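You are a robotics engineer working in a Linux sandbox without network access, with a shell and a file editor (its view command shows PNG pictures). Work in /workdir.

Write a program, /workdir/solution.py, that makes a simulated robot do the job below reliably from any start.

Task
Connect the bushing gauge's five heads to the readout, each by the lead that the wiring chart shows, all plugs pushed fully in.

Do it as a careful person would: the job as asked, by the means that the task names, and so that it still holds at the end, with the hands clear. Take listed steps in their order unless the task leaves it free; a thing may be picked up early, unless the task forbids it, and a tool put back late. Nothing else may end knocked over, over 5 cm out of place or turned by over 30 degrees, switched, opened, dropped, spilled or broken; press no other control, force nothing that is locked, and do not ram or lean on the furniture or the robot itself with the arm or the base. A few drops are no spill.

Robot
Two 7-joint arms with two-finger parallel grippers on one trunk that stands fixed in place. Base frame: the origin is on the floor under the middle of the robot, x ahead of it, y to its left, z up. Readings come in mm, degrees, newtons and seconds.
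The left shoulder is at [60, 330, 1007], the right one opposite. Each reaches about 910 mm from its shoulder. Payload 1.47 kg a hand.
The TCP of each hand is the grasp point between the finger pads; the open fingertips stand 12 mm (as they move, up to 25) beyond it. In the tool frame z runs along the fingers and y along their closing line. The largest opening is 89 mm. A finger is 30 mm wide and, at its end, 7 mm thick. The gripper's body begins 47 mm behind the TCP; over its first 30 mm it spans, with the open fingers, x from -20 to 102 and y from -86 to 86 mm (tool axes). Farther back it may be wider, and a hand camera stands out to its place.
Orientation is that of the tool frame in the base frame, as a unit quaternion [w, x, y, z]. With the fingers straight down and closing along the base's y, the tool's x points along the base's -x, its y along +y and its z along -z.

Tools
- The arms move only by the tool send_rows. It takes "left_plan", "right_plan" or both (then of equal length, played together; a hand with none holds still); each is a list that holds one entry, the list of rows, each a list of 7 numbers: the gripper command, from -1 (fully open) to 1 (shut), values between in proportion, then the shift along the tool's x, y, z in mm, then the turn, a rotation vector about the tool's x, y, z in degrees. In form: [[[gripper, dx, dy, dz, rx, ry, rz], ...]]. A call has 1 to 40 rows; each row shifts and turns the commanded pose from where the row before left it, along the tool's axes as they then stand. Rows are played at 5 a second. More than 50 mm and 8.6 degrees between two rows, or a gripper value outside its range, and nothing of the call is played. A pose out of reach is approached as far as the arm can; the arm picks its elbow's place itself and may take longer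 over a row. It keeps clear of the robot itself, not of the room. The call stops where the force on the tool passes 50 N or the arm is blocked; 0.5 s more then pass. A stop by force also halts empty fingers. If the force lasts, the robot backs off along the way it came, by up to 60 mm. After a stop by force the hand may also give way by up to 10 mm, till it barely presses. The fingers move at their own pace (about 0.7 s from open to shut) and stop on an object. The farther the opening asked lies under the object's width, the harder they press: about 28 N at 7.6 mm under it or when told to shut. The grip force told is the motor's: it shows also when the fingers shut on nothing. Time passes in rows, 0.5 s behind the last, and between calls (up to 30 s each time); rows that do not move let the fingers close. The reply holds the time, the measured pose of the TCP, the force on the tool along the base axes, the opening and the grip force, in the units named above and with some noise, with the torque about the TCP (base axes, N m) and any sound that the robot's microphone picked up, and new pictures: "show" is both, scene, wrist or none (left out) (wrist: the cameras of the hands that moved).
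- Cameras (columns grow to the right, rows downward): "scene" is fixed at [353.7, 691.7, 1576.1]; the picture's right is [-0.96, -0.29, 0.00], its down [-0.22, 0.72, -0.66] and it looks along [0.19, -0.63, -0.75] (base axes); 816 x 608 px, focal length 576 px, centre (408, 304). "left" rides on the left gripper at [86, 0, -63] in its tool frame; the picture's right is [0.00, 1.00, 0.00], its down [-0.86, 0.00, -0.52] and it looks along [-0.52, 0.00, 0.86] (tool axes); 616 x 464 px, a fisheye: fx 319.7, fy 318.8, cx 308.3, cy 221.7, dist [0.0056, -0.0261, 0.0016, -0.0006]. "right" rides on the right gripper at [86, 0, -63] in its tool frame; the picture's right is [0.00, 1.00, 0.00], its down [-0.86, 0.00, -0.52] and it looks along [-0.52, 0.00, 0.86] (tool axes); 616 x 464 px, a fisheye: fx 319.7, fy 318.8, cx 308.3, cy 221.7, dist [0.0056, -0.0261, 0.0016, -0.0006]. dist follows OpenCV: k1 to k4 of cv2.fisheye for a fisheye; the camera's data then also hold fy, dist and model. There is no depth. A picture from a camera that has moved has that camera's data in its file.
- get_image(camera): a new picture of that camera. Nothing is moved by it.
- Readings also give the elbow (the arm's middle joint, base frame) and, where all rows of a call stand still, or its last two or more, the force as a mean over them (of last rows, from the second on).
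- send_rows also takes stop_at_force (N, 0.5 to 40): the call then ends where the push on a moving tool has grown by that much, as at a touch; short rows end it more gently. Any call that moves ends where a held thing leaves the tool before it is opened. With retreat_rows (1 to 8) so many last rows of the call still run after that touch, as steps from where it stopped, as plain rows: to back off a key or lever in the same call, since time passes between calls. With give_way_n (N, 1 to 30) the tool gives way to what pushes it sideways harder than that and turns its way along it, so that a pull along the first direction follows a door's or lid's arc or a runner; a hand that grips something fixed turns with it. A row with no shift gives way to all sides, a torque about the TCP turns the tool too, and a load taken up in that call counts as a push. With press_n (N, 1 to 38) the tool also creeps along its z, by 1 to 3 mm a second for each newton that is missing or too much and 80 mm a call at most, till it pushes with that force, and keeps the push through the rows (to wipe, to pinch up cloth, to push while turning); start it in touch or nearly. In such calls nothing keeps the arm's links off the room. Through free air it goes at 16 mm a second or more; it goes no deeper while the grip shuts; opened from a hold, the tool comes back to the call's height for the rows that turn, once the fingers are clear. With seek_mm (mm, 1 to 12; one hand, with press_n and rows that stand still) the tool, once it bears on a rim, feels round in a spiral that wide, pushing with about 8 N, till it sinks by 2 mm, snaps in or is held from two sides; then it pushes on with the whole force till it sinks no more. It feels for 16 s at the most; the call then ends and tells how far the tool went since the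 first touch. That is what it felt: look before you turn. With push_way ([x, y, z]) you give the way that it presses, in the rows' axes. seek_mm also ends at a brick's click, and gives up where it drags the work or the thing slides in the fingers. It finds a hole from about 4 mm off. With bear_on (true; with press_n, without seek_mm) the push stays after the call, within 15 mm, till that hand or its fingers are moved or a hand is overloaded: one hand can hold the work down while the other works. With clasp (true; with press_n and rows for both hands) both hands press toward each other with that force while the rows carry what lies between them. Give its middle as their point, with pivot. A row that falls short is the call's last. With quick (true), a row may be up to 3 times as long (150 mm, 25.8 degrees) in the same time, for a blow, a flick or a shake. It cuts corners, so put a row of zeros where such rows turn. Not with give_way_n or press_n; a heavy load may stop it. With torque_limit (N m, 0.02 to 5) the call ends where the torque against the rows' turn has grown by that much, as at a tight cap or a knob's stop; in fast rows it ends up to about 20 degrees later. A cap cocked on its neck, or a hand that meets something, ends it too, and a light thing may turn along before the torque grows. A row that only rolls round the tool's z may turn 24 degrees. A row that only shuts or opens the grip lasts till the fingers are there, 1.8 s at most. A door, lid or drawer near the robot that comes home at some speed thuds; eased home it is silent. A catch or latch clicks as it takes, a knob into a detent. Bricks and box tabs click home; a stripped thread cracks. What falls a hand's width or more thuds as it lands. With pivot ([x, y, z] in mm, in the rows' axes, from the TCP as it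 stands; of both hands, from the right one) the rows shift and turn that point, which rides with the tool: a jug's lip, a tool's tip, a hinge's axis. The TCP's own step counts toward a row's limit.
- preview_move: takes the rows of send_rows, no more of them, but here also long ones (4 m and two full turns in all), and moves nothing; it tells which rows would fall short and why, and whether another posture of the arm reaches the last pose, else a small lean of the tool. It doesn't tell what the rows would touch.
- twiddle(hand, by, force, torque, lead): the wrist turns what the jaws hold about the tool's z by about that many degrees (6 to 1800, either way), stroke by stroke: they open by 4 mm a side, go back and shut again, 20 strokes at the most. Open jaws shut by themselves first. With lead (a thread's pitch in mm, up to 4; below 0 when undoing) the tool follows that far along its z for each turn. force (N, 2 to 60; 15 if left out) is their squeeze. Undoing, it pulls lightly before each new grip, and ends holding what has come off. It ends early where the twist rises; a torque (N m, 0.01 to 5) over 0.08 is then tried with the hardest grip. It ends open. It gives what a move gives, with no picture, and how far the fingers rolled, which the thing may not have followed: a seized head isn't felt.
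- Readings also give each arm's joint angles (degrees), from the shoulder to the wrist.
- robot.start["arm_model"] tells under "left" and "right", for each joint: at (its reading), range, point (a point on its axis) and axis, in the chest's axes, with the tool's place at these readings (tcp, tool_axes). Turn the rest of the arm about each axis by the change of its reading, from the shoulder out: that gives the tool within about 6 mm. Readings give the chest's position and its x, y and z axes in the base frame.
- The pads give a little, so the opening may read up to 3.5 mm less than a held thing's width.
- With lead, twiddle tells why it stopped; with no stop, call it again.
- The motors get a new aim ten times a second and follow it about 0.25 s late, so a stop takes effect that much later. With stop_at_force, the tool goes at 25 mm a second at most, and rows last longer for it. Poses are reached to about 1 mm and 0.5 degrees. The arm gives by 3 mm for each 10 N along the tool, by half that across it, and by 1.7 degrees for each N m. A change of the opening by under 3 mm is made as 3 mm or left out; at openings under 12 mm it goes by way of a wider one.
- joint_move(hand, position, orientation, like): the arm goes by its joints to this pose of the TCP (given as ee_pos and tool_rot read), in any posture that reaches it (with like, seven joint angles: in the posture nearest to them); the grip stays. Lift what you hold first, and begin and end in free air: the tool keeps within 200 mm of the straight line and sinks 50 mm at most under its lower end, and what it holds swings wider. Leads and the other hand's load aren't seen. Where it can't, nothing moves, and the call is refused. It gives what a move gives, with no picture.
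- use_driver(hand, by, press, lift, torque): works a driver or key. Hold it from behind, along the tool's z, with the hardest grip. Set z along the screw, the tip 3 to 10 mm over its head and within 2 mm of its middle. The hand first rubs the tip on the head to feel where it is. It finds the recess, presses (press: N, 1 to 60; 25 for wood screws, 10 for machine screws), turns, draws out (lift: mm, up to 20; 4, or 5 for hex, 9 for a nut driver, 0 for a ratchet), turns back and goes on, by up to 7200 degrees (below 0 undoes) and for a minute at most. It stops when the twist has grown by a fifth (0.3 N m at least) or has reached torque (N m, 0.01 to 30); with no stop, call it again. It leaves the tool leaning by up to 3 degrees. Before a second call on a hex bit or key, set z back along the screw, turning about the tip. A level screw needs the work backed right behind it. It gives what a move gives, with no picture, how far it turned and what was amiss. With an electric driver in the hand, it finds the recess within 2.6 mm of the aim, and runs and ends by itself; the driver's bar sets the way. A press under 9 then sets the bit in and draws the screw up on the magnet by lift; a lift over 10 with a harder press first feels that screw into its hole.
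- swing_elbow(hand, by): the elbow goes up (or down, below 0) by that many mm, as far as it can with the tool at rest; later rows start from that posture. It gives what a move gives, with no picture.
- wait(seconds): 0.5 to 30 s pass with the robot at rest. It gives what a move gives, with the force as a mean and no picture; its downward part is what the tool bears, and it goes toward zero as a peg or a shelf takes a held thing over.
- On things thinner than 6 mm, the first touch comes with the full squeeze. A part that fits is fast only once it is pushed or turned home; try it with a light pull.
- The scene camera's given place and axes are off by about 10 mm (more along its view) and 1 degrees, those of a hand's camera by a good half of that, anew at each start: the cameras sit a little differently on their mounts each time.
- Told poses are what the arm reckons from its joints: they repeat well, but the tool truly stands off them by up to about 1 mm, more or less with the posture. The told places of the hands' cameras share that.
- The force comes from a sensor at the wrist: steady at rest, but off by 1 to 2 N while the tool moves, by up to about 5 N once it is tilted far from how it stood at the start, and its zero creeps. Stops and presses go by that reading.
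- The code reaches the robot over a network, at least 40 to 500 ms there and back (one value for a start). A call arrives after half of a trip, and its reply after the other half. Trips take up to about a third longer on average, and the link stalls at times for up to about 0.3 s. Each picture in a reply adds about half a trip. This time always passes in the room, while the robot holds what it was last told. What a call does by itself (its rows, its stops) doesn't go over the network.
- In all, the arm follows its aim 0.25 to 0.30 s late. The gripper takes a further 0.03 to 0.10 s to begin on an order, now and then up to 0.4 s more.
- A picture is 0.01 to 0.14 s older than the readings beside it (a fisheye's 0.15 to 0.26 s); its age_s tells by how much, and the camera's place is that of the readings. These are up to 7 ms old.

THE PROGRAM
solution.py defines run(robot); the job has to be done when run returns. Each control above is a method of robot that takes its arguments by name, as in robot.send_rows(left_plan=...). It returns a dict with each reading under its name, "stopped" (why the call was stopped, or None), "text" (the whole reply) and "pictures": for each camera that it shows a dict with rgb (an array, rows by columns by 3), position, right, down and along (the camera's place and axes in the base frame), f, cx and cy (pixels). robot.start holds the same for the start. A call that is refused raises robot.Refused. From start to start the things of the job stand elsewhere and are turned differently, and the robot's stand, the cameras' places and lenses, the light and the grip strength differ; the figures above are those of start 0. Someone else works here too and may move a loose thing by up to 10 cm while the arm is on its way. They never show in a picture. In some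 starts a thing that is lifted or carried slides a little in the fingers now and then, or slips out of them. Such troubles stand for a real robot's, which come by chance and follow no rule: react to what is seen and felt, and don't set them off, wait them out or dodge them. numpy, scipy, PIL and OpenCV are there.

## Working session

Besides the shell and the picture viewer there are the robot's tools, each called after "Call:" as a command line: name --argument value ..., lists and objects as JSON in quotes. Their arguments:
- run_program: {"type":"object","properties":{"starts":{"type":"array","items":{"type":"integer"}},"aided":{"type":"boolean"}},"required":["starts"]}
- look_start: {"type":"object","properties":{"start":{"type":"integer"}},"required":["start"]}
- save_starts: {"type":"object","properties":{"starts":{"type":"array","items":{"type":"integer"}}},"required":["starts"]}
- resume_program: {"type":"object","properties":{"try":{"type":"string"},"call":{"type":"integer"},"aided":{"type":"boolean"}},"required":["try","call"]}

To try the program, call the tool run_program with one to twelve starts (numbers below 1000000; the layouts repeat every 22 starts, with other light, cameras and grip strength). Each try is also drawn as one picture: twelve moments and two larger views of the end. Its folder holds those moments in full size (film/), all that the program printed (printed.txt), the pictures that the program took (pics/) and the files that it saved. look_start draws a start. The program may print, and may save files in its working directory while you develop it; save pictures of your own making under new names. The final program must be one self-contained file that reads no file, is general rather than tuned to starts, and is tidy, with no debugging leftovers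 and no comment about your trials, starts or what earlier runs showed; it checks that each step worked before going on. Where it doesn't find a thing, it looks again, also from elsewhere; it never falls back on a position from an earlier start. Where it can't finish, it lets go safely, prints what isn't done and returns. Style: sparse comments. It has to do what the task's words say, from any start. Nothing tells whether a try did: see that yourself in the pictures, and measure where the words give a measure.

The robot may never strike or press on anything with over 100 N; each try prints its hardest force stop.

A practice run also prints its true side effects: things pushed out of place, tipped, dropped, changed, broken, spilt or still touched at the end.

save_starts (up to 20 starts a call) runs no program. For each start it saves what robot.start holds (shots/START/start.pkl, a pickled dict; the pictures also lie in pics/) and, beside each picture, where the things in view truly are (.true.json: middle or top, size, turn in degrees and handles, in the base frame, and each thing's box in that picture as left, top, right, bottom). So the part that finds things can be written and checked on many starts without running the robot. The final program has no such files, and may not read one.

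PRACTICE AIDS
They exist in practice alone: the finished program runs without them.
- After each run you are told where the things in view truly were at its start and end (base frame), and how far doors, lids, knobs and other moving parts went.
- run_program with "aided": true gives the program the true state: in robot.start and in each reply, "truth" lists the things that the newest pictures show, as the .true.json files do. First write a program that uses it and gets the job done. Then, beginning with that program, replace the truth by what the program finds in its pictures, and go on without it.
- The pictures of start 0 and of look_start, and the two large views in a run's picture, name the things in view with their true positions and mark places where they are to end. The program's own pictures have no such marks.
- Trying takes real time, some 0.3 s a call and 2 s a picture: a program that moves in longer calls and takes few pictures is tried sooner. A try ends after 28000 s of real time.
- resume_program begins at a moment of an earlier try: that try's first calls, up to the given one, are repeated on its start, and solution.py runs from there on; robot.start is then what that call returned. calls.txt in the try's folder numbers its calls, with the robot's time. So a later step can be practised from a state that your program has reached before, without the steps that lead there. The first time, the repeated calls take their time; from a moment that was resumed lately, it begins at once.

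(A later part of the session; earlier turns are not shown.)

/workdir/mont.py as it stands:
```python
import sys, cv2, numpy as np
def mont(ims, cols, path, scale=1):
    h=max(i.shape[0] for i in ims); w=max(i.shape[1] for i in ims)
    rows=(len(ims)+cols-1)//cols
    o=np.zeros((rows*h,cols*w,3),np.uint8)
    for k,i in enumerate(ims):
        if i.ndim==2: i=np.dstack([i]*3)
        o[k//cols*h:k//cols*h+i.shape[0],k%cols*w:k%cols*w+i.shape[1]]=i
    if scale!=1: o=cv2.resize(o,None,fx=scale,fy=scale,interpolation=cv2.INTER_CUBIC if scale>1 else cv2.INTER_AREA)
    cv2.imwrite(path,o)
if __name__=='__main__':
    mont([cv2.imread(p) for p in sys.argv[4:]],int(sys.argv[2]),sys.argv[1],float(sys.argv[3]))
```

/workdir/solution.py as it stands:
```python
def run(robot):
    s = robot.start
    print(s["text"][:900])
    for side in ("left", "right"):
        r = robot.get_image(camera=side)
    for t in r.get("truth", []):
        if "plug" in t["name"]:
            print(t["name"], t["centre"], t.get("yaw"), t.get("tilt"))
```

Call:
resume_program --try "050_start160" --call 130 --aided true

```text
start 160: the program ran to its end; ended at 357 s after 2 calls; force stops 0; side effects: gw blue lead a is still touched; picture: runs/053_start160/film.png
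truly, at the start (base frame, mm): yellow lead middle [591.0, 50.0, 743.0]; yellow plug middle [579.0, 340.0, 746.0], turned -175.0 degrees; yellow plug middle [606.0, -241.0, 746.0], turned 12.0 degrees; red lead middle [552.0, 189.0, 743.0]; red plug middle [530.0, 482.0, 746.0], turned -176.0 degrees; red plug middle [577.0, -105.0, 746.0], turned 6.0 degrees; blue lead middle [668.0, -18.0, 743.0]; blue plug middle [609.0, 265.0, 746.0], turned 28.0 degrees; blue plug middle [688.0, -312.0, 746.0], turned -177.0 degrees; white lead middle [653.0, 226.0, 743.0]; white plug middle [653.0, 521.0, 746.0], turned 180.0 degrees; white plug middle [656.0, -69.0, 746.0], turned 1.0 degrees; green lead middle [595.0, 44.0, 744.0]; green plug middle [476.0, 308.0, 746.0], turned -145.0 degrees; green plug middle [651.0, -242.0, 746.0], turned 10.0 degrees; master bushing middle [778.0, 260.0, 831.0], turned -90.0 degrees
truly, at the end (base frame, mm): yellow lead middle [590.0, 50.0, 743.0]; yellow plug middle [578.0, 340.0, 747.0], turned -178.0 degrees; yellow plug middle [605.0, -241.0, 747.0], turned 34.0 degrees; red lead middle [552.0, 189.0, 743.0]; red plug middle [530.0, 482.0, 746.0], turned -176.0 degrees; red plug middle [577.0, -105.0, 746.0], turned 6.0 degrees; blue lead middle [616.0, 80.0, 767.0]; blue plug middle [667.0, 260.0, 784.0], turned -89.0 degrees; blue plug middle [675.0, 30.0, 781.0], turned -66.0 degrees; white lead middle [605.0, 81.0, 763.0]; white plug middle [675.0, 215.0, 780.0], turned 93.0 degrees; white plug middle [674.0, -149.0, 780.0], turned 87.0 degrees; green lead middle [595.0, 44.0, 744.0]; green plug middle [476.0, 309.0, 747.0], turned -144.0 degrees; green plug middle [652.0, -242.0, 747.0], turned 8.0 degrees; master bushing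 middle [778.0, 260.0, 831.0], turned -90.0 degrees
t: 356.8
left_ee_pos: [670.0, 259.9, 799.3]
left_tool_rot: [0.001, 0.0, 1.0, 0.001]
left_force: [-0.3, 0.5, -0.3]
left_torque: [-0.08, -0.03, 0.0]
left_opening: 12.7
left_finger_force: 28.0
left_joint angles: [-33.1, 54.7, 55.2, 87.9, -48.6, 63.6, -146.7]
left_elbow: [298.1, 434.1, 1152.0]
right_ee_pos: [554.4, -144.6, 977.8]
right_tool_rot: [0.0, 0.088, 0.996, 0.0]
right_force: [0.4, 0.2, -0.3]
right_torque: [-0.03, 0.06, 0.0]
right_opening: 21.6
right_finger_force: 0.0
right_joint angles: [-39.5, 26.2, 71.8, 100.8, -26.2, 72.2, -131.1]
right_elbow: [203.2, -383.0, 1263.0]
left joints allow a turn about the tool's z of: [30.0, -360.0]
chest position: [-0.1, -0.1, 1007.0]
chest axes: [[1.0, 0.0, 0.0], [0.0, 1.0, 0.0], [0.0, 0.0, 1.0]]
stopped in row 34 (left hand): the force on the tool changed by as much as was asked; the commanded pose now lies on the row's line, as far along as the to
yellow plug [578.0, 340.0, 747.0] -178.0 90
yellow plug [605.0, -241.0, 747.0] 34.0 90
red plug [530.0, 482.0, 746.0] -176.0 90
red plug [577.0, -105.0, 746.0] 6.0 90
blue plug [667.0, 260.0, 785.0] -89.0 74
blue plug [675.0, 30.0, 781.0] -66.0 88
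white plug [675.0, 215.0, 780.0] 93.0 90
white plug [674.0, -149.0, 780.0] 87.0 90
green plug [476.0, 309.0, 747.0] -144.0 90
green plug [652.0, -242.0, 747.0] 8.0 90
```

Call:
resume_program --try "050_start160" --call 129 --aided true

```text
start 160: the program ran to its end; ended at 349 s after 2 calls; force stops 0; side effects: gw blue lead a is still touched; picture: runs/054_start160/film.png
truly, at the start (base frame, mm): yellow lead middle [591.0, 50.0, 743.0]; yellow plug middle [579.0, 340.0, 746.0], turned -175.0 degrees; yellow plug middle [606.0, -241.0, 746.0], turned 12.0 degrees; red lead middle [552.0, 189.0, 743.0]; red plug middle [530.0, 482.0, 746.0], turned -176.0 degrees; red plug middle [577.0, -105.0, 746.0], turned 6.0 degrees; blue lead middle [668.0, -18.0, 743.0]; blue plug middle [609.0, 265.0, 746.0], turned 28.0 degrees; blue plug middle [688.0, -312.0, 746.0], turned -177.0 degrees; white lead middle [653.0, 226.0, 743.0]; white plug middle [653.0, 521.0, 746.0], turned 180.0 degrees; white plug middle [656.0, -69.0, 746.0], turned 1.0 degrees; green lead middle [595.0, 44.0, 744.0]; green plug middle [476.0, 308.0, 746.0], turned -145.0 degrees; green plug middle [651.0, -242.0, 746.0], turned 10.0 degrees; master bushing middle [778.0, 260.0, 831.0], turned -90.0 degrees
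truly, at the end (base frame, mm): yellow lead middle [590.0, 50.0, 743.0]; yellow plug middle [578.0, 340.0, 747.0], turned -178.0 degrees; yellow plug middle [605.0, -241.0, 747.0], turned 34.0 degrees; red lead middle [552.0, 189.0, 743.0]; red plug middle [530.0, 482.0, 746.0], turned -176.0 degrees; red plug middle [577.0, -105.0, 746.0], turned 6.0 degrees; blue lead middle [610.0, 78.0, 767.0]; blue plug middle [642.0, 260.0, 785.0], turned -89.0 degrees; blue plug middle [675.0, 30.0, 781.0], turned -66.0 degrees; white lead middle [605.0, 81.0, 763.0]; white plug middle [675.0, 215.0, 780.0], turned 93.0 degrees; white plug middle [674.0, -149.0, 780.0], turned 87.0 degrees; green lead middle [595.0, 44.0, 744.0]; green plug middle [476.0, 309.0, 747.0], turned -144.0 degrees; green plug middle [652.0, -242.0, 747.0], turned 8.0 degrees; master bushing middle [778.0, 260.0, 831.0], turned -90.0 degrees
t: 348.8
left_ee_pos: [644.7, 259.8, 799.1]
left_tool_rot: [0.001, 0.0, 1.0, 0.001]
left_force: [-0.2, 0.2, -0.3]
left_mean force: [-0.16, 0.24, -0.22]
left_torque: [-0.03, -0.04, 0.01]
left_opening: 12.7
left_finger_force: 28.0
left_joint angles: [-36.5, 50.9, 56.0, 95.4, -47.8, 60.5, -145.0]
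left_elbow: [284.0, 441.0, 1169.1]
right_ee_pos: [554.4, -144.7, 978.0]
right_tool_rot: [0.0, 0.088, 0.996, 0.0]
right_force: [0.5, -0.1, 0.0]
right_mean force: [0.4, 0.13, 0.03]
right_torque: [0.01, 0.09, 0.0]
right_opening: 21.6
right_finger_force: 0.1
right_joint angles: [-39.6, 26.2, 71.8, 100.8, -26.2, 72.2, -131.1]
right_elbow: [203.2, -383.0, 1263.0]
left joints allow a turn about the tool's z of: [40.0, -360.0]
chest position: [-0.1, -0.1, 1007.0]
chest axes: [[1.0, 0.0, 0.0], [0.0, 1.0, 0.0], [0.0, 0.0, 1.0]]
yellow plug [578.0, 340.0, 747.0] -178.0 90
yellow plug [605.0, -241.0, 747.0] 34.0 90
red plug [530.0, 482.0, 746.0] -176.0 90
red plug [577.0, -105.0, 746.0] 6.0 90
blue plug [642.0, 260.0, 784.0] -89.0 74
blue plug [675.0, 30.0, 781.0] -66.0 88
white plug [675.0, 215.0, 780.0] 93.0 90
white plug [674.0, -149.0, 780.0] 87.0 90
green plug [476.0, 309.0, 747.0] -144.0 90
green plug [652.0, -242.0, 747.0] 8.0 90
```

Call:
resume_program --try "050_start160" --call 128 --aided true

```text
start 160: the program ran to its end; ended at 341 s after 2 calls; force stops 0; side effects: gw blue lead a is still touched; picture: runs/055_start160/film.png
truly, at the start (base frame, mm): yellow lead middle [591.0, 50.0, 743.0]; yellow plug middle [579.0, 340.0, 746.0], turned -175.0 degrees; yellow plug middle [606.0, -241.0, 746.0], turned 12.0 degrees; red lead middle [552.0, 189.0, 743.0]; red plug middle [530.0, 482.0, 746.0], turned -176.0 degrees; red plug middle [577.0, -105.0, 746.0], turned 6.0 degrees; blue lead middle [668.0, -18.0, 743.0]; blue plug middle [609.0, 265.0, 746.0], turned 28.0 degrees; blue plug middle [688.0, -312.0, 746.0], turned -177.0 degrees; white lead middle [653.0, 226.0, 743.0]; white plug middle [653.0, 521.0, 746.0],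 turned 180.0 degrees; white plug middle [656.0, -69.0, 746.0], turned 1.0 degrees; green lead middle [595.0, 44.0, 744.0]; green plug middle [476.0, 308.0, 746.0], turned -145.0 degrees; green plug middle [651.0, -242.0, 746.0], turned 10.0 degrees; master bushing middle [778.0, 260.0, 831.0], turned -90.0 degrees
truly, at the end (base frame, mm): yellow lead middle [590.0, 50.0, 743.0]; yellow plug middle [578.0, 340.0, 747.0], turned -178.0 degrees; yellow plug middle [605.0, -241.0, 747.0], turned 34.0 degrees; red lead middle [552.0, 189.0, 743.0]; red plug middle [530.0, 482.0, 746.0], turned -176.0 degrees; red plug middle [577.0, -105.0, 746.0], turned 6.0 degrees; blue lead middle [641.0, 70.0, 767.0]; blue plug middle [616.0, 307.0, 750.0], turned 8.0 degrees; blue plug middle [675.0, 30.0, 781.0], turned -65.0 degrees; white lead middle [604.0, 82.0, 764.0]; white plug middle [675.0, 215.0, 780.0], turned 93.0 degrees; white plug middle [674.0, -149.0, 780.0], turned 87.0 degrees; green lead middle [595.0, 44.0, 744.0]; green plug middle [476.0, 309.0, 747.0], turned -144.0 degrees; green plug middle [652.0, -242.0, 747.0], turned 8.0 degrees; master bushing middle [778.0, 260.0, 831.0], turned -90.0 degrees
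t: 340.2
left_ee_pos: [615.2, 309.7, 765.1]
left_tool_rot: [0.0, 0.748, -0.664, 0.0]
left_force: [-0.2, 0.4, 0.1]
left_mean force: [-0.15, 0.37, 0.12]
left_torque: [-0.04, -0.02, 0.01]
left_opening: 12.7
left_finger_force: 28.1
left_joint angles: [-34.3, 41.2, 40.9, 105.9, -36.4, 46.8, -57.6]
left_elbow: [263.9, 427.0, 1201.3]
right_ee_pos: [554.5, -144.5, 977.7]
right_tool_rot: [0.0, 0.088, 0.996, 0.0]
right_force: [0.4, 0.5, -0.1]
right_mean force: [0.12, 0.47, -0.11]
right_torque: [-0.07, 0.07, 0.0]
right_opening: 21.6
right_finger_force: 0.0
right_joint angles: [-39.6, 26.3, 71.8, 100.8, -26.2, 72.2, -131.1]
right_elbow: [203.0, -383.0, 1263.0]
left joints allow a turn about the tool's z of: [130.0, -290.0]
chest position: [-0.1, -0.1, 1007.0]
chest axes: [[1.0, 0.0, 0.0], [0.0, 1.0, 0.0], [0.0, 0.0, 1.0]]
yellow plug [578.0, 340.0, 747.0] -178.0 90
yellow plug [605.0, -241.0, 747.0] 34.0 90
red plug [530.0, 482.0, 746.0] -176.0 90
red plug [577.0, -105.0, 746.0] 6.0 90
blue plug [616.0, 307.0, 750.0] 8.0 74
blue plug [675.0, 30.0, 781.0] -65.0 88
white plug [675.0, 215.0, 780.0] 93.0 90
white plug [674.0, -149.0, 780.0] 87.0 90
green plug [476.0, 309.0, 747.0] -144.0 90
green plug [652.0, -242.0, 747.0] 8.0 90
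```

Call:
resume_program --try "051_start166" --call 164 --aided true

```text
start 166: the program ran to its end; ended at 417 s after 2 calls; force stops 0; side effects: gw yellow lead a is still touched; picture: runs/056_start166/film.png
truly, at the start (base frame, mm): yellow lead middle [640.0, -157.0, 743.0]; yellow plug middle [594.0, 134.0, 746.0], turned -173.0 degrees; yellow plug middle [688.0, -448.0, 746.0], turned 14.0 degrees; red lead middle [503.0, 23.0, 743.0]; red plug middle [529.0, 317.0, 746.0], turned 143.0 degrees; red plug middle [478.0, -270.0, 746.0], turned -3.0 degrees; blue lead middle [646.0, -63.0, 743.0]; blue plug middle [640.0, 231.0, 746.0], turned 2.0 degrees; blue plug middle [650.0, -358.0, 746.0], turned -177.0 degrees; white lead middle [583.0, -25.0, 743.0]; white plug middle [590.0, 269.0, 746.0], turned 178.0 degrees; white plug middle [578.0, -320.0, 746.0], turned -1.0 degrees; green lead middle [527.0, -127.0, 743.0]; green plug middle [530.0, 168.0, 746.0], turned 179.0 degrees; green plug middle [526.0, -422.0, 746.0], turned 0.0 degrees
truly, at the end (base frame, mm): yellow lead middle [582.0, -26.0, 765.0]; yellow plug middle [644.0, 200.0, 786.0], turned 112.0 degrees; yellow plug middle [675.0, -165.0, 780.0], turned 84.0 degrees; red lead middle [537.0, -28.0, 748.0]; red plug middle [521.0, 255.0, 747.0], turned -8.0 degrees; red plug middle [674.0, -253.0, 780.0], turned -164.0 degrees; blue lead middle [579.0, -36.0, 755.0]; blue plug middle [675.0, 110.0, 780.0], turned -90.0 degrees; blue plug middle [675.0, -120.0, 781.0], turned -79.0 degrees; white lead middle [582.0, -25.0, 743.0]; white plug middle [589.0, 269.0, 747.0], turned 174.0 degrees; white plug middle [577.0, -319.0, 747.0], turned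 6.0 degrees; green lead middle [526.0, -127.0, 743.0]; green plug middle [529.0, 167.0, 747.0], turned 10.0 degrees; green plug middle [525.0, -422.0, 747.0], turned 5.0 degrees; master bushing middle [778.0, 110.0, 831.0], turned -90.0 degrees
t: 416.3
left_ee_pos: [643.7, 199.7, 799.3]
left_tool_rot: [0.004, 0.0, 1.0, -0.001]
left_force: [-0.2, -0.2, 0.3]
left_mean force: [-0.11, -0.27, 0.11]
left_torque: [0.02, -0.03, 0.01]
left_opening: 12.8
left_finger_force: 28.0
left_joint angles: [-30.1, 52.7, 56.6, 93.0, -48.9, 61.6, -139.3]
left_elbow: [298.8, 418.0, 1160.9]
right_ee_pos: [554.8, -296.6, 977.9]
right_tool_rot: [0.0, 0.086, 0.996, 0.001]
right_force: [-0.2, -0.1, 0.0]
right_mean force: [-0.15, 0.02, 0.03]
right_torque: [-0.02, -0.02, -0.01]
right_opening: 21.5
right_finger_force: 0.1
right_joint angles: [-70.1, 25.0, 84.7, 108.6, -26.2, 70.8, -146.9]
right_elbow: [153.1, -433.0, 1271.0]
left joints allow a turn about the tool's z of: [40.0, -360.0]
chest position: [-0.0, -0.1, 1007.0]
chest axes: [[1.0, 0.0, 0.0], [0.0, 1.0, 0.0], [0.0, 0.0, 1.0]]
yellow plug [644.0, 200.0, 786.0] 112.0 68
yellow plug [675.0, -165.0, 780.0] 84.0 90
red plug [521.0, 255.0, 747.0] -8.0 90
red plug [674.0, -253.0, 780.0] -164.0 91
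blue plug [675.0, 110.0, 780.0] -90.0 91
blue plug [675.0, -120.0, 781.0] -79.0 88
white plug [589.0, 269.0, 747.0] 174.0 90
white plug [577.0, -319.0, 747.0] 6.0 90
green plug [529.0, 167.0, 747.0] 10.0 90
green plug [525.0, -422.0, 747.0] 5.0 90
```

```bash
cd /workdir && for r in 051_start166:120:215 050_start154:150:222; do IFS=: read n a b <<<$r; echo $n; awk -v a=$a -v b=$b '$1>=a && $1<=b {printf "%s:%.1f%s ", $1,$2-p,($4=="joint_move"?"J":"")} {p=$2}' runs/$n/calls.txt; echo; done
```

```text
051_start166
120:1.3 121:2.9 122:0.8 123:1.2 124:17.8 125:4.5 126:2.9 127:3.6 128:1.2 129:1.9 130:1.8 131:1.5J 132:1.6 133:2.1 134:2.4 135:1.2 136:3.0 137:1.3 138:1.8 139:1.8 140:1.6J 141:1.5 142:2.0 143:1.6J 144:1.5 145:2.1 146:4.2 147:2.6 148:1.2 149:1.3 150:2.6 151:1.3 152:3.0 153:1.7 154:6.7 155:6.7 156:3.0 157:0.8 158:1.6 159:1.4 160:2.0 161:2.8 162:0.8 163:1.6 164:8.7 165:7.4 166:1.9 167:2.5 168:4.2 169:2.4 170:6.6 171:3.2 172:0.8 173:1.2 174:1.6 175:1.9 176:2.6J 177:1.5 178:2.0 179:1.6J 180:1.5 181:2.1 182:4.3 183:3.0 184:1.3 185:1.7 186:3.1 187:0.8 188:1.2 189:6.9 190:6.3 191:5.7 192:1.9 193:2.5 194:5.2 195:2.5 196:6.4 197:3.2 198:0.8 199:1.3 200:1.6 201:1.8 202:2.5J 203:1.4 204:2.1 205:1.6J 206:1.4 207:2.2 208:2.3 209:4.7 210:1.6 211:2.9 212:0.8 213:1.5 214:1.8 215:5.2 
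050_start154
150:3.0 151:1.0 152:1.3 153:2.0 154:5.2 155:3.3 156:0.9 157:1.4 158:1.5 159:1.9 160:2.6 161:1.0 162:1.6 163:9.7 164:6.8 165:3.5 166:1.0 167:1.4 168:1.7 169:2.0 170:2.5J 171:1.5 172:2.2 173:1.6J 174:1.6 175:2.2 176:3.7 177:2.8 178:1.4 179:1.8 180:3.2 181:0.9 182:1.4 183:7.2 184:7.4 185:3.5 186:0.9 187:1.4 188:1.6 189:2.2 190:2.7 191:1.0 192:1.3 193:10.3 194:5.2 195:2.6 196:2.7 197:3.2 198:2.5 199:7.0 200:3.0 201:1.0 202:1.3 203:1.8 204:2.0 205:2.2J 206:1.6 207:2.3 208:1.5J 209:1.6 210:2.1 211:3.5 212:3.0 213:1.4 214:1.7 215:2.9 216:1.0 217:1.3 218:11.1 219:5.3 220:2.7 221:3.5 222:1.4 
```

Call:
resume_program --try "051_start166" --call 163 --aided true

```text
start 166: the program ran to its end; ended at 408 s after 2 calls; force stops 0; side effects: gw yellow lead a is still touched; picture: runs/057_start166/film.png
truly, at the start (base frame, mm): yellow lead middle [640.0, -157.0, 743.0]; yellow plug middle [594.0, 134.0, 746.0], turned -173.0 degrees; yellow plug middle [688.0, -448.0, 746.0], turned 14.0 degrees; red lead middle [503.0, 23.0, 743.0]; red plug middle [529.0, 317.0, 746.0], turned 143.0 degrees; red plug middle [478.0, -270.0, 746.0], turned -3.0 degrees; blue lead middle [646.0, -63.0, 743.0]; blue plug middle [640.0, 231.0, 746.0], turned 2.0 degrees; blue plug middle [650.0, -358.0, 746.0], turned -177.0 degrees; white lead middle [583.0, -25.0, 743.0]; white plug middle [590.0, 269.0, 746.0], turned 178.0 degrees; white plug middle [578.0, -320.0, 746.0], turned -1.0 degrees; green lead middle [527.0, -127.0, 743.0]; green plug middle [530.0, 168.0, 746.0], turned 179.0 degrees; green plug middle [526.0, -422.0, 746.0], turned 0.0 degrees
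truly, at the end (base frame, mm): yellow lead middle [631.0, -104.0, 761.0]; yellow plug middle [617.0, 148.0, 752.0], turned -149.0 degrees; yellow plug middle [675.0, -165.0, 780.0], turned 85.0 degrees; red lead middle [535.0, -29.0, 749.0]; red plug middle [522.0, 254.0, 747.0], turned -6.0 degrees; red plug middle [674.0, -253.0, 780.0], turned -165.0 degrees; blue lead middle [600.0, -54.0, 754.0]; blue plug middle [675.0, 110.0, 780.0], turned -90.0 degrees; blue plug middle [675.0, -120.0, 781.0], turned -79.0 degrees; white lead middle [583.0, -25.0, 743.0]; white plug middle [590.0, 269.0, 746.0], turned 178.0 degrees; white plug middle [578.0, -320.0, 746.0], turned -1.0 degrees; green lead middle [527.0, -127.0, 743.0]; green plug middle [530.0, 168.0, 747.0], turned 176.0 degrees; green plug middle [525.0, -422.0, 747.0], turned 3.0 degrees; master bushing middle [778.0, 110.0, 831.0], turned -90.0 degrees
t: 407.6
left_ee_pos: [616.2, 147.6, 765.0]
left_tool_rot: [0.001, 0.759, -0.651, -0.003]
left_force: [-0.5, -0.2, 0.5]
left_mean force: [-0.44, -0.18, 0.51]
left_torque: [0.03, -0.03, -0.01]
left_opening: 12.8
left_finger_force: 28.0
left_joint angles: [-15.0, 45.9, 40.0, 97.4, -36.5, 50.8, -40.8]
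left_elbow: [298.8, 359.0, 1181.9]
right_ee_pos: [554.8, -296.6, 977.9]
right_tool_rot: [0.0, 0.086, 0.996, 0.001]
right_force: [-0.1, 0.0, 0.1]
right_mean force: [-0.1, -0.01, 0.02]
right_torque: [-0.04, -0.01, -0.01]
right_opening: 21.5
right_finger_force: 0.1
right_joint angles: [-70.1, 25.0, 84.7, 108.6, -26.2, 70.8, -146.9]
right_elbow: [153.1, -433.0, 1271.0]
left joints allow a turn about the tool's z of: [150.0, -270.0]
chest position: [-0.0, -0.1, 1007.0]
chest axes: [[1.0, 0.0, 0.0], [0.0, 1.0, 0.0], [0.0, 0.0, 1.0]]
yellow plug [617.0, 148.0, 752.0] -149.0 68
yellow plug [675.0, -165.0, 780.0] 85.0 90
red plug [522.0, 254.0, 747.0] -6.0 90
red plug [674.0, -253.0, 780.0] -165.0 91
blue plug [675.0, 110.0, 780.0] -90.0 91
blue plug [675.0, -120.0, 781.0] -79.0 88
white plug [590.0, 269.0, 746.0] 178.0 90
white plug [578.0, -320.0, 746.0] -1.0 90
green plug [530.0, 168.0, 747.0] 176.0 90
green plug [525.0, -422.0, 747.0] 3.0 90
```

Call:
resume_program --try "050_start154" --call 192 --aided true

```text
start 154: the program ran to its end; ended at 515 s after 2 calls; force stops 0; side effects: gw blue lead a is still touched; picture: runs/058_start154/film.png
truly, at the start (base frame, mm): yellow lead middle [668.0, -58.0, 743.0]; yellow plug middle [667.0, 236.0, 746.0], turned 178.0 degrees; yellow plug middle [670.0, -353.0, 746.0], turned 5.0 degrees; red lead middle [537.0, 167.0, 743.0]; red plug middle [586.0, 458.0, 746.0], turned 139.0 degrees; red plug middle [488.0, -123.0, 746.0], turned -8.0 degrees; blue lead middle [609.0, -26.0, 743.0]; blue plug middle [625.0, 268.0, 746.0], turned -3.0 degrees; blue plug middle [590.0, -320.0, 746.0], turned 176.0 degrees; white lead middle [651.0, 91.0, 743.0]; white plug middle [647.0, 386.0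, 746.0], turned -179.0 degrees; white plug middle [658.0, -204.0, 746.0], turned 2.0 degrees; green lead middle [565.0, 42.0, 743.0]; green plug middle [576.0, 336.0, 746.0], turned 177.0 degrees; green plug middle [554.0, -253.0, 746.0], turned -2.0 degrees; master bushing middle [778.0, 210.0, 831.0], turned -90.0 degrees
truly, at the end (base frame, mm): yellow lead middle [550.0, 48.0, 753.0]; yellow plug middle [615.0, 251.0, 747.0], turned -63.0 degrees; yellow plug middle [675.0, -65.0, 780.0], turned 40.0 degrees; red lead middle [568.0, 74.0, 749.0]; red plug middle [567.0, 365.0, 746.0], turned -3.0 degrees; red plug middle [675.0, -155.0, 780.0], turned 91.0 degrees; blue lead middle [602.0, 24.0, 745.0]; blue plug middle [615.0, 317.0, 749.0], turned -65.0 degrees; blue plug middle [594.0, -269.0, 747.0], turned 173.0 degrees; white lead middle [560.0, 9.0, 760.0]; white plug middle [675.0, 165.0, 780.0], turned -88.0 degrees; white plug middle [675.0, -200.0, 780.0], turned -90.0 degrees; green lead middle [554.0, 42.0, 743.0]; green plug middle [577.0, 334.0, 746.0], turned 178.0 degrees; green plug middle [553.0, -250.0, 747.0], turned 8.0 degrees; master bushing middle [778.0, 210.0, 831.0], turned -90.0 degrees
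t: 514.1
left_ee_pos: [614.0, 312.5, 765.1]
left_tool_rot: [-0.002, -0.639, 0.769, 0.002]
left_force: [0.0, 0.2, 0.1]
left_mean force: [-0.01, 0.11, 0.25]
left_torque: [0.0, 0.0, -0.01]
left_opening: 12.7
left_finger_force: 28.2
left_joint angles: [-36.2, 42.1, 43.0, 105.8, -38.2, 47.9, -74.2]
left_elbow: [263.1, 433.9, 1198.9]
right_ee_pos: [554.9, -195.0, 978.4]
right_tool_rot: [-0.001, 0.086, 0.996, 0.002]
right_force: [0.0, -0.1, 0.1]
right_mean force: [-0.05, -0.08, 0.04]
right_torque: [0.01, 0.0, 0.0]
right_opening: 22.3
right_finger_force: 0.1
right_joint angles: [-51.3, 25.3, 77.7, 104.6, -25.9, 71.5, -136.3]
right_elbow: [185.1, -404.1, 1266.9]
left joints allow a turn about the tool's z of: [110.0, -310.0]
chest position: [-0.1, 0.0, 1007.0]
chest axes: [[1.0, 0.0, 0.0], [0.0, 1.0, 0.0], [0.0, 0.0, 1.0]]
yellow plug [615.0, 251.0, 747.0] -63.0 90
yellow plug [675.0, -65.0, 780.0] 40.0 90
red plug [567.0, 365.0, 746.0] -3.0 90
red plug [675.0, -155.0, 780.0] 91.0 90
blue plug [615.0, 317.0, 749.0] -65.0 82
blue plug [594.0, -269.0, 747.0] 173.0 90
white plug [675.0, 165.0, 780.0] -88.0 89
white plug [675.0, -200.0, 780.0] -90.0 90
green plug [577.0, 334.0, 746.0] 178.0 90
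green plug [553.0, -250.0, 747.0] 8.0 90
```

Call:
resume_program --try "051_start166" --call 160 --aided true

```text
start 166: the program ran to its end; ended at 403 s after 2 calls; force stops 0; side effects: gw yellow lead a is still touched; picture: runs/059_start166/film.png
truly, at the start (base frame, mm): yellow lead middle [640.0, -157.0, 743.0]; yellow plug middle [594.0, 134.0, 746.0], turned -173.0 degrees; yellow plug middle [688.0, -448.0, 746.0], turned 14.0 degrees; red lead middle [503.0, 23.0, 743.0]; red plug middle [529.0, 317.0, 746.0], turned 143.0 degrees; red plug middle [478.0, -270.0, 746.0], turned -3.0 degrees; blue lead middle [646.0, -63.0, 743.0]; blue plug middle [640.0, 231.0, 746.0], turned 2.0 degrees; blue plug middle [650.0, -358.0, 746.0], turned -177.0 degrees; white lead middle [583.0, -25.0, 743.0]; white plug middle [590.0, 269.0, 746.0], turned 178.0 degrees; white plug middle [578.0, -320.0, 746.0], turned -1.0 degrees; green lead middle [527.0, -127.0, 743.0]; green plug middle [530.0, 168.0, 746.0], turned 179.0 degrees; green plug middle [526.0, -422.0, 746.0], turned 0.0 degrees
truly, at the end (base frame, mm): yellow lead middle [627.0, -104.0, 761.0]; yellow plug middle [617.0, 146.0, 751.0], turned -170.0 degrees; yellow plug middle [675.0, -165.0, 780.0], turned 84.0 degrees; red lead middle [535.0, -28.0, 749.0]; red plug middle [522.0, 254.0, 747.0], turned -6.0 degrees; red plug middle [674.0, -253.0, 780.0], turned -165.0 degrees; blue lead middle [600.0, -54.0, 754.0]; blue plug middle [675.0, 110.0, 780.0], turned -90.0 degrees; blue plug middle [675.0, -120.0, 781.0], turned -79.0 degrees; white lead middle [583.0, -25.0, 743.0]; white plug middle [590.0, 269.0, 746.0], turned 178.0 degrees; white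 plug middle [578.0, -320.0, 746.0], turned -1.0 degrees; green lead middle [527.0, -127.0, 743.0]; green plug middle [530.0, 168.0, 747.0], turned 176.0 degrees; green plug middle [525.0, -422.0, 747.0], turned 3.0 degrees; master bushing middle [778.0, 110.0, 831.0], turned -90.0 degrees
t: 402.4
left_ee_pos: [616.3, 147.6, 771.4]
left_tool_rot: [-0.002, 0.762, -0.648, 0.0]
left_force: [-0.2, 0.0, 0.2]
left_torque: [0.02, -0.01, 0.0]
left_opening: 22.3
left_finger_force: 0.1
left_joint angles: [-15.3, 45.0, 40.3, 97.9, -36.4, 50.9, -40.2]
left_elbow: [295.8, 359.1, 1186.0]
right_ee_pos: [554.4, -296.6, 977.7]
right_tool_rot: [0.0, 0.086, 0.996, 0.002]
right_force: [-0.2, -0.1, 0.1]
right_torque: [-0.02, -0.02, 0.0]
right_opening: 21.5
right_finger_force: 0.0
right_joint angles: [-70.1, 25.0, 84.7, 108.6, -26.2, 70.8, -146.9]
right_elbow: [153.1, -433.0, 1271.1]
left joints allow a turn about the tool's z of: [150.0, -270.0]
chest position: [-0.0, -0.1, 1007.0]
chest axes: [[1.0, 0.0, 0.0], [0.0, 1.0, 0.0], [0.0, 0.0, 1.0]]
yellow plug [617.0, 146.0, 751.0] -171.0 71
yellow plug [675.0, -165.0, 780.0] 84.0 90
red plug [522.0, 254.0, 747.0] -6.0 90
red plug [674.0, -253.0, 780.0] -165.0 91
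blue plug [675.0, 110.0, 780.0] -90.0 91
blue plug [675.0, -120.0, 781.0] -79.0 88
white plug [590.0, 269.0, 746.0] 178.0 90
white plug [578.0, -320.0, 746.0] -1.0 90
green plug [530.0, 168.0, 747.0] 176.0 90
green plug [525.0, -422.0, 747.0] 3.0 90
```

```bash
cd /workdir && ls runs/05[3-9]*/pics; python - <<'E'
import glob,cv2
from mont import mont
ims=[]
for r in sorted(glob.glob('runs/05[5789]_*')):
    f=sorted(glob.glob(r+'/pics/*_left.png'))[-1]
    i=cv2.imread(f); cv2.putText(i,r[5:],(150,455),0,0.7,(0,0,255),2); ims.append(i)
mont(ims,2,'v/a.png',1)
E
```

```text
runs/053_start160/pics:
167_left.json
167_left.png
168_right.json
168_right.png

runs/054_start160/pics:
165_left.json
165_left.png
166_right.json
166_right.png

runs/055_start160/pics:
164_left.json
164_left.png
165_right.json
165_right.png

runs/056_start166/pics:
203_left.json
203_left.png
204_right.json
204_right.png

runs/057_start166/pics:
202_left.json
202_left.png
203_right.json
203_right.png

runs/058_start154/pics:
235_left.json
235_left.png
236_right.json
236_right.png

runs/059_start166/pics:
199_left.json
199_left.png
200_right.json
200_right.png
```

View /workdir/v/a.png

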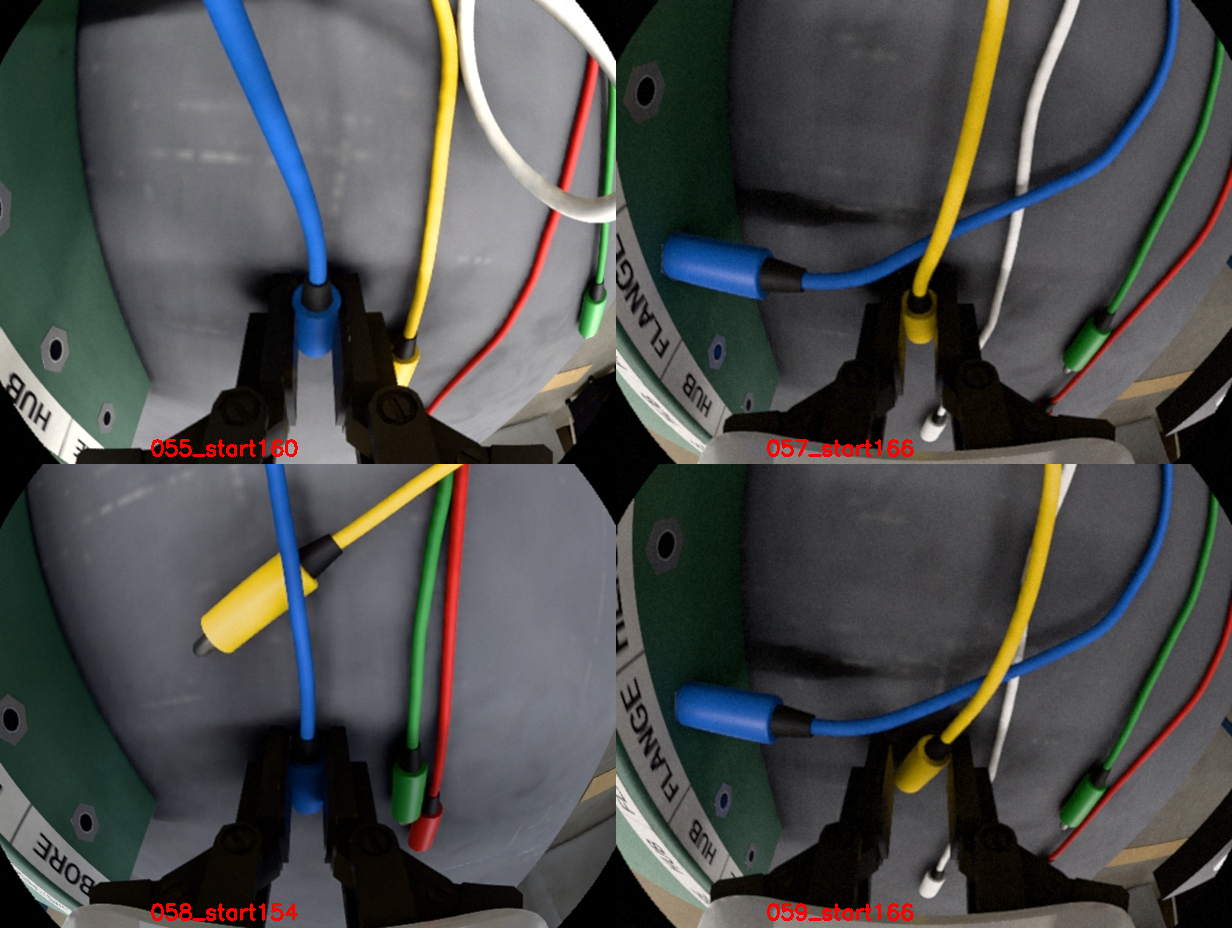

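```bash
cd /workdir && ./mk -c && md5sum solution.py parts_v10/solution_clean.py && grep -c "DBG\|dbg" solution.py
```

```text
1a02ebca841f300f460d148aaeba2e29  solution.py
1a02ebca841f300f460d148aaeba2e29  parts_v10/solution_clean.py
0
```

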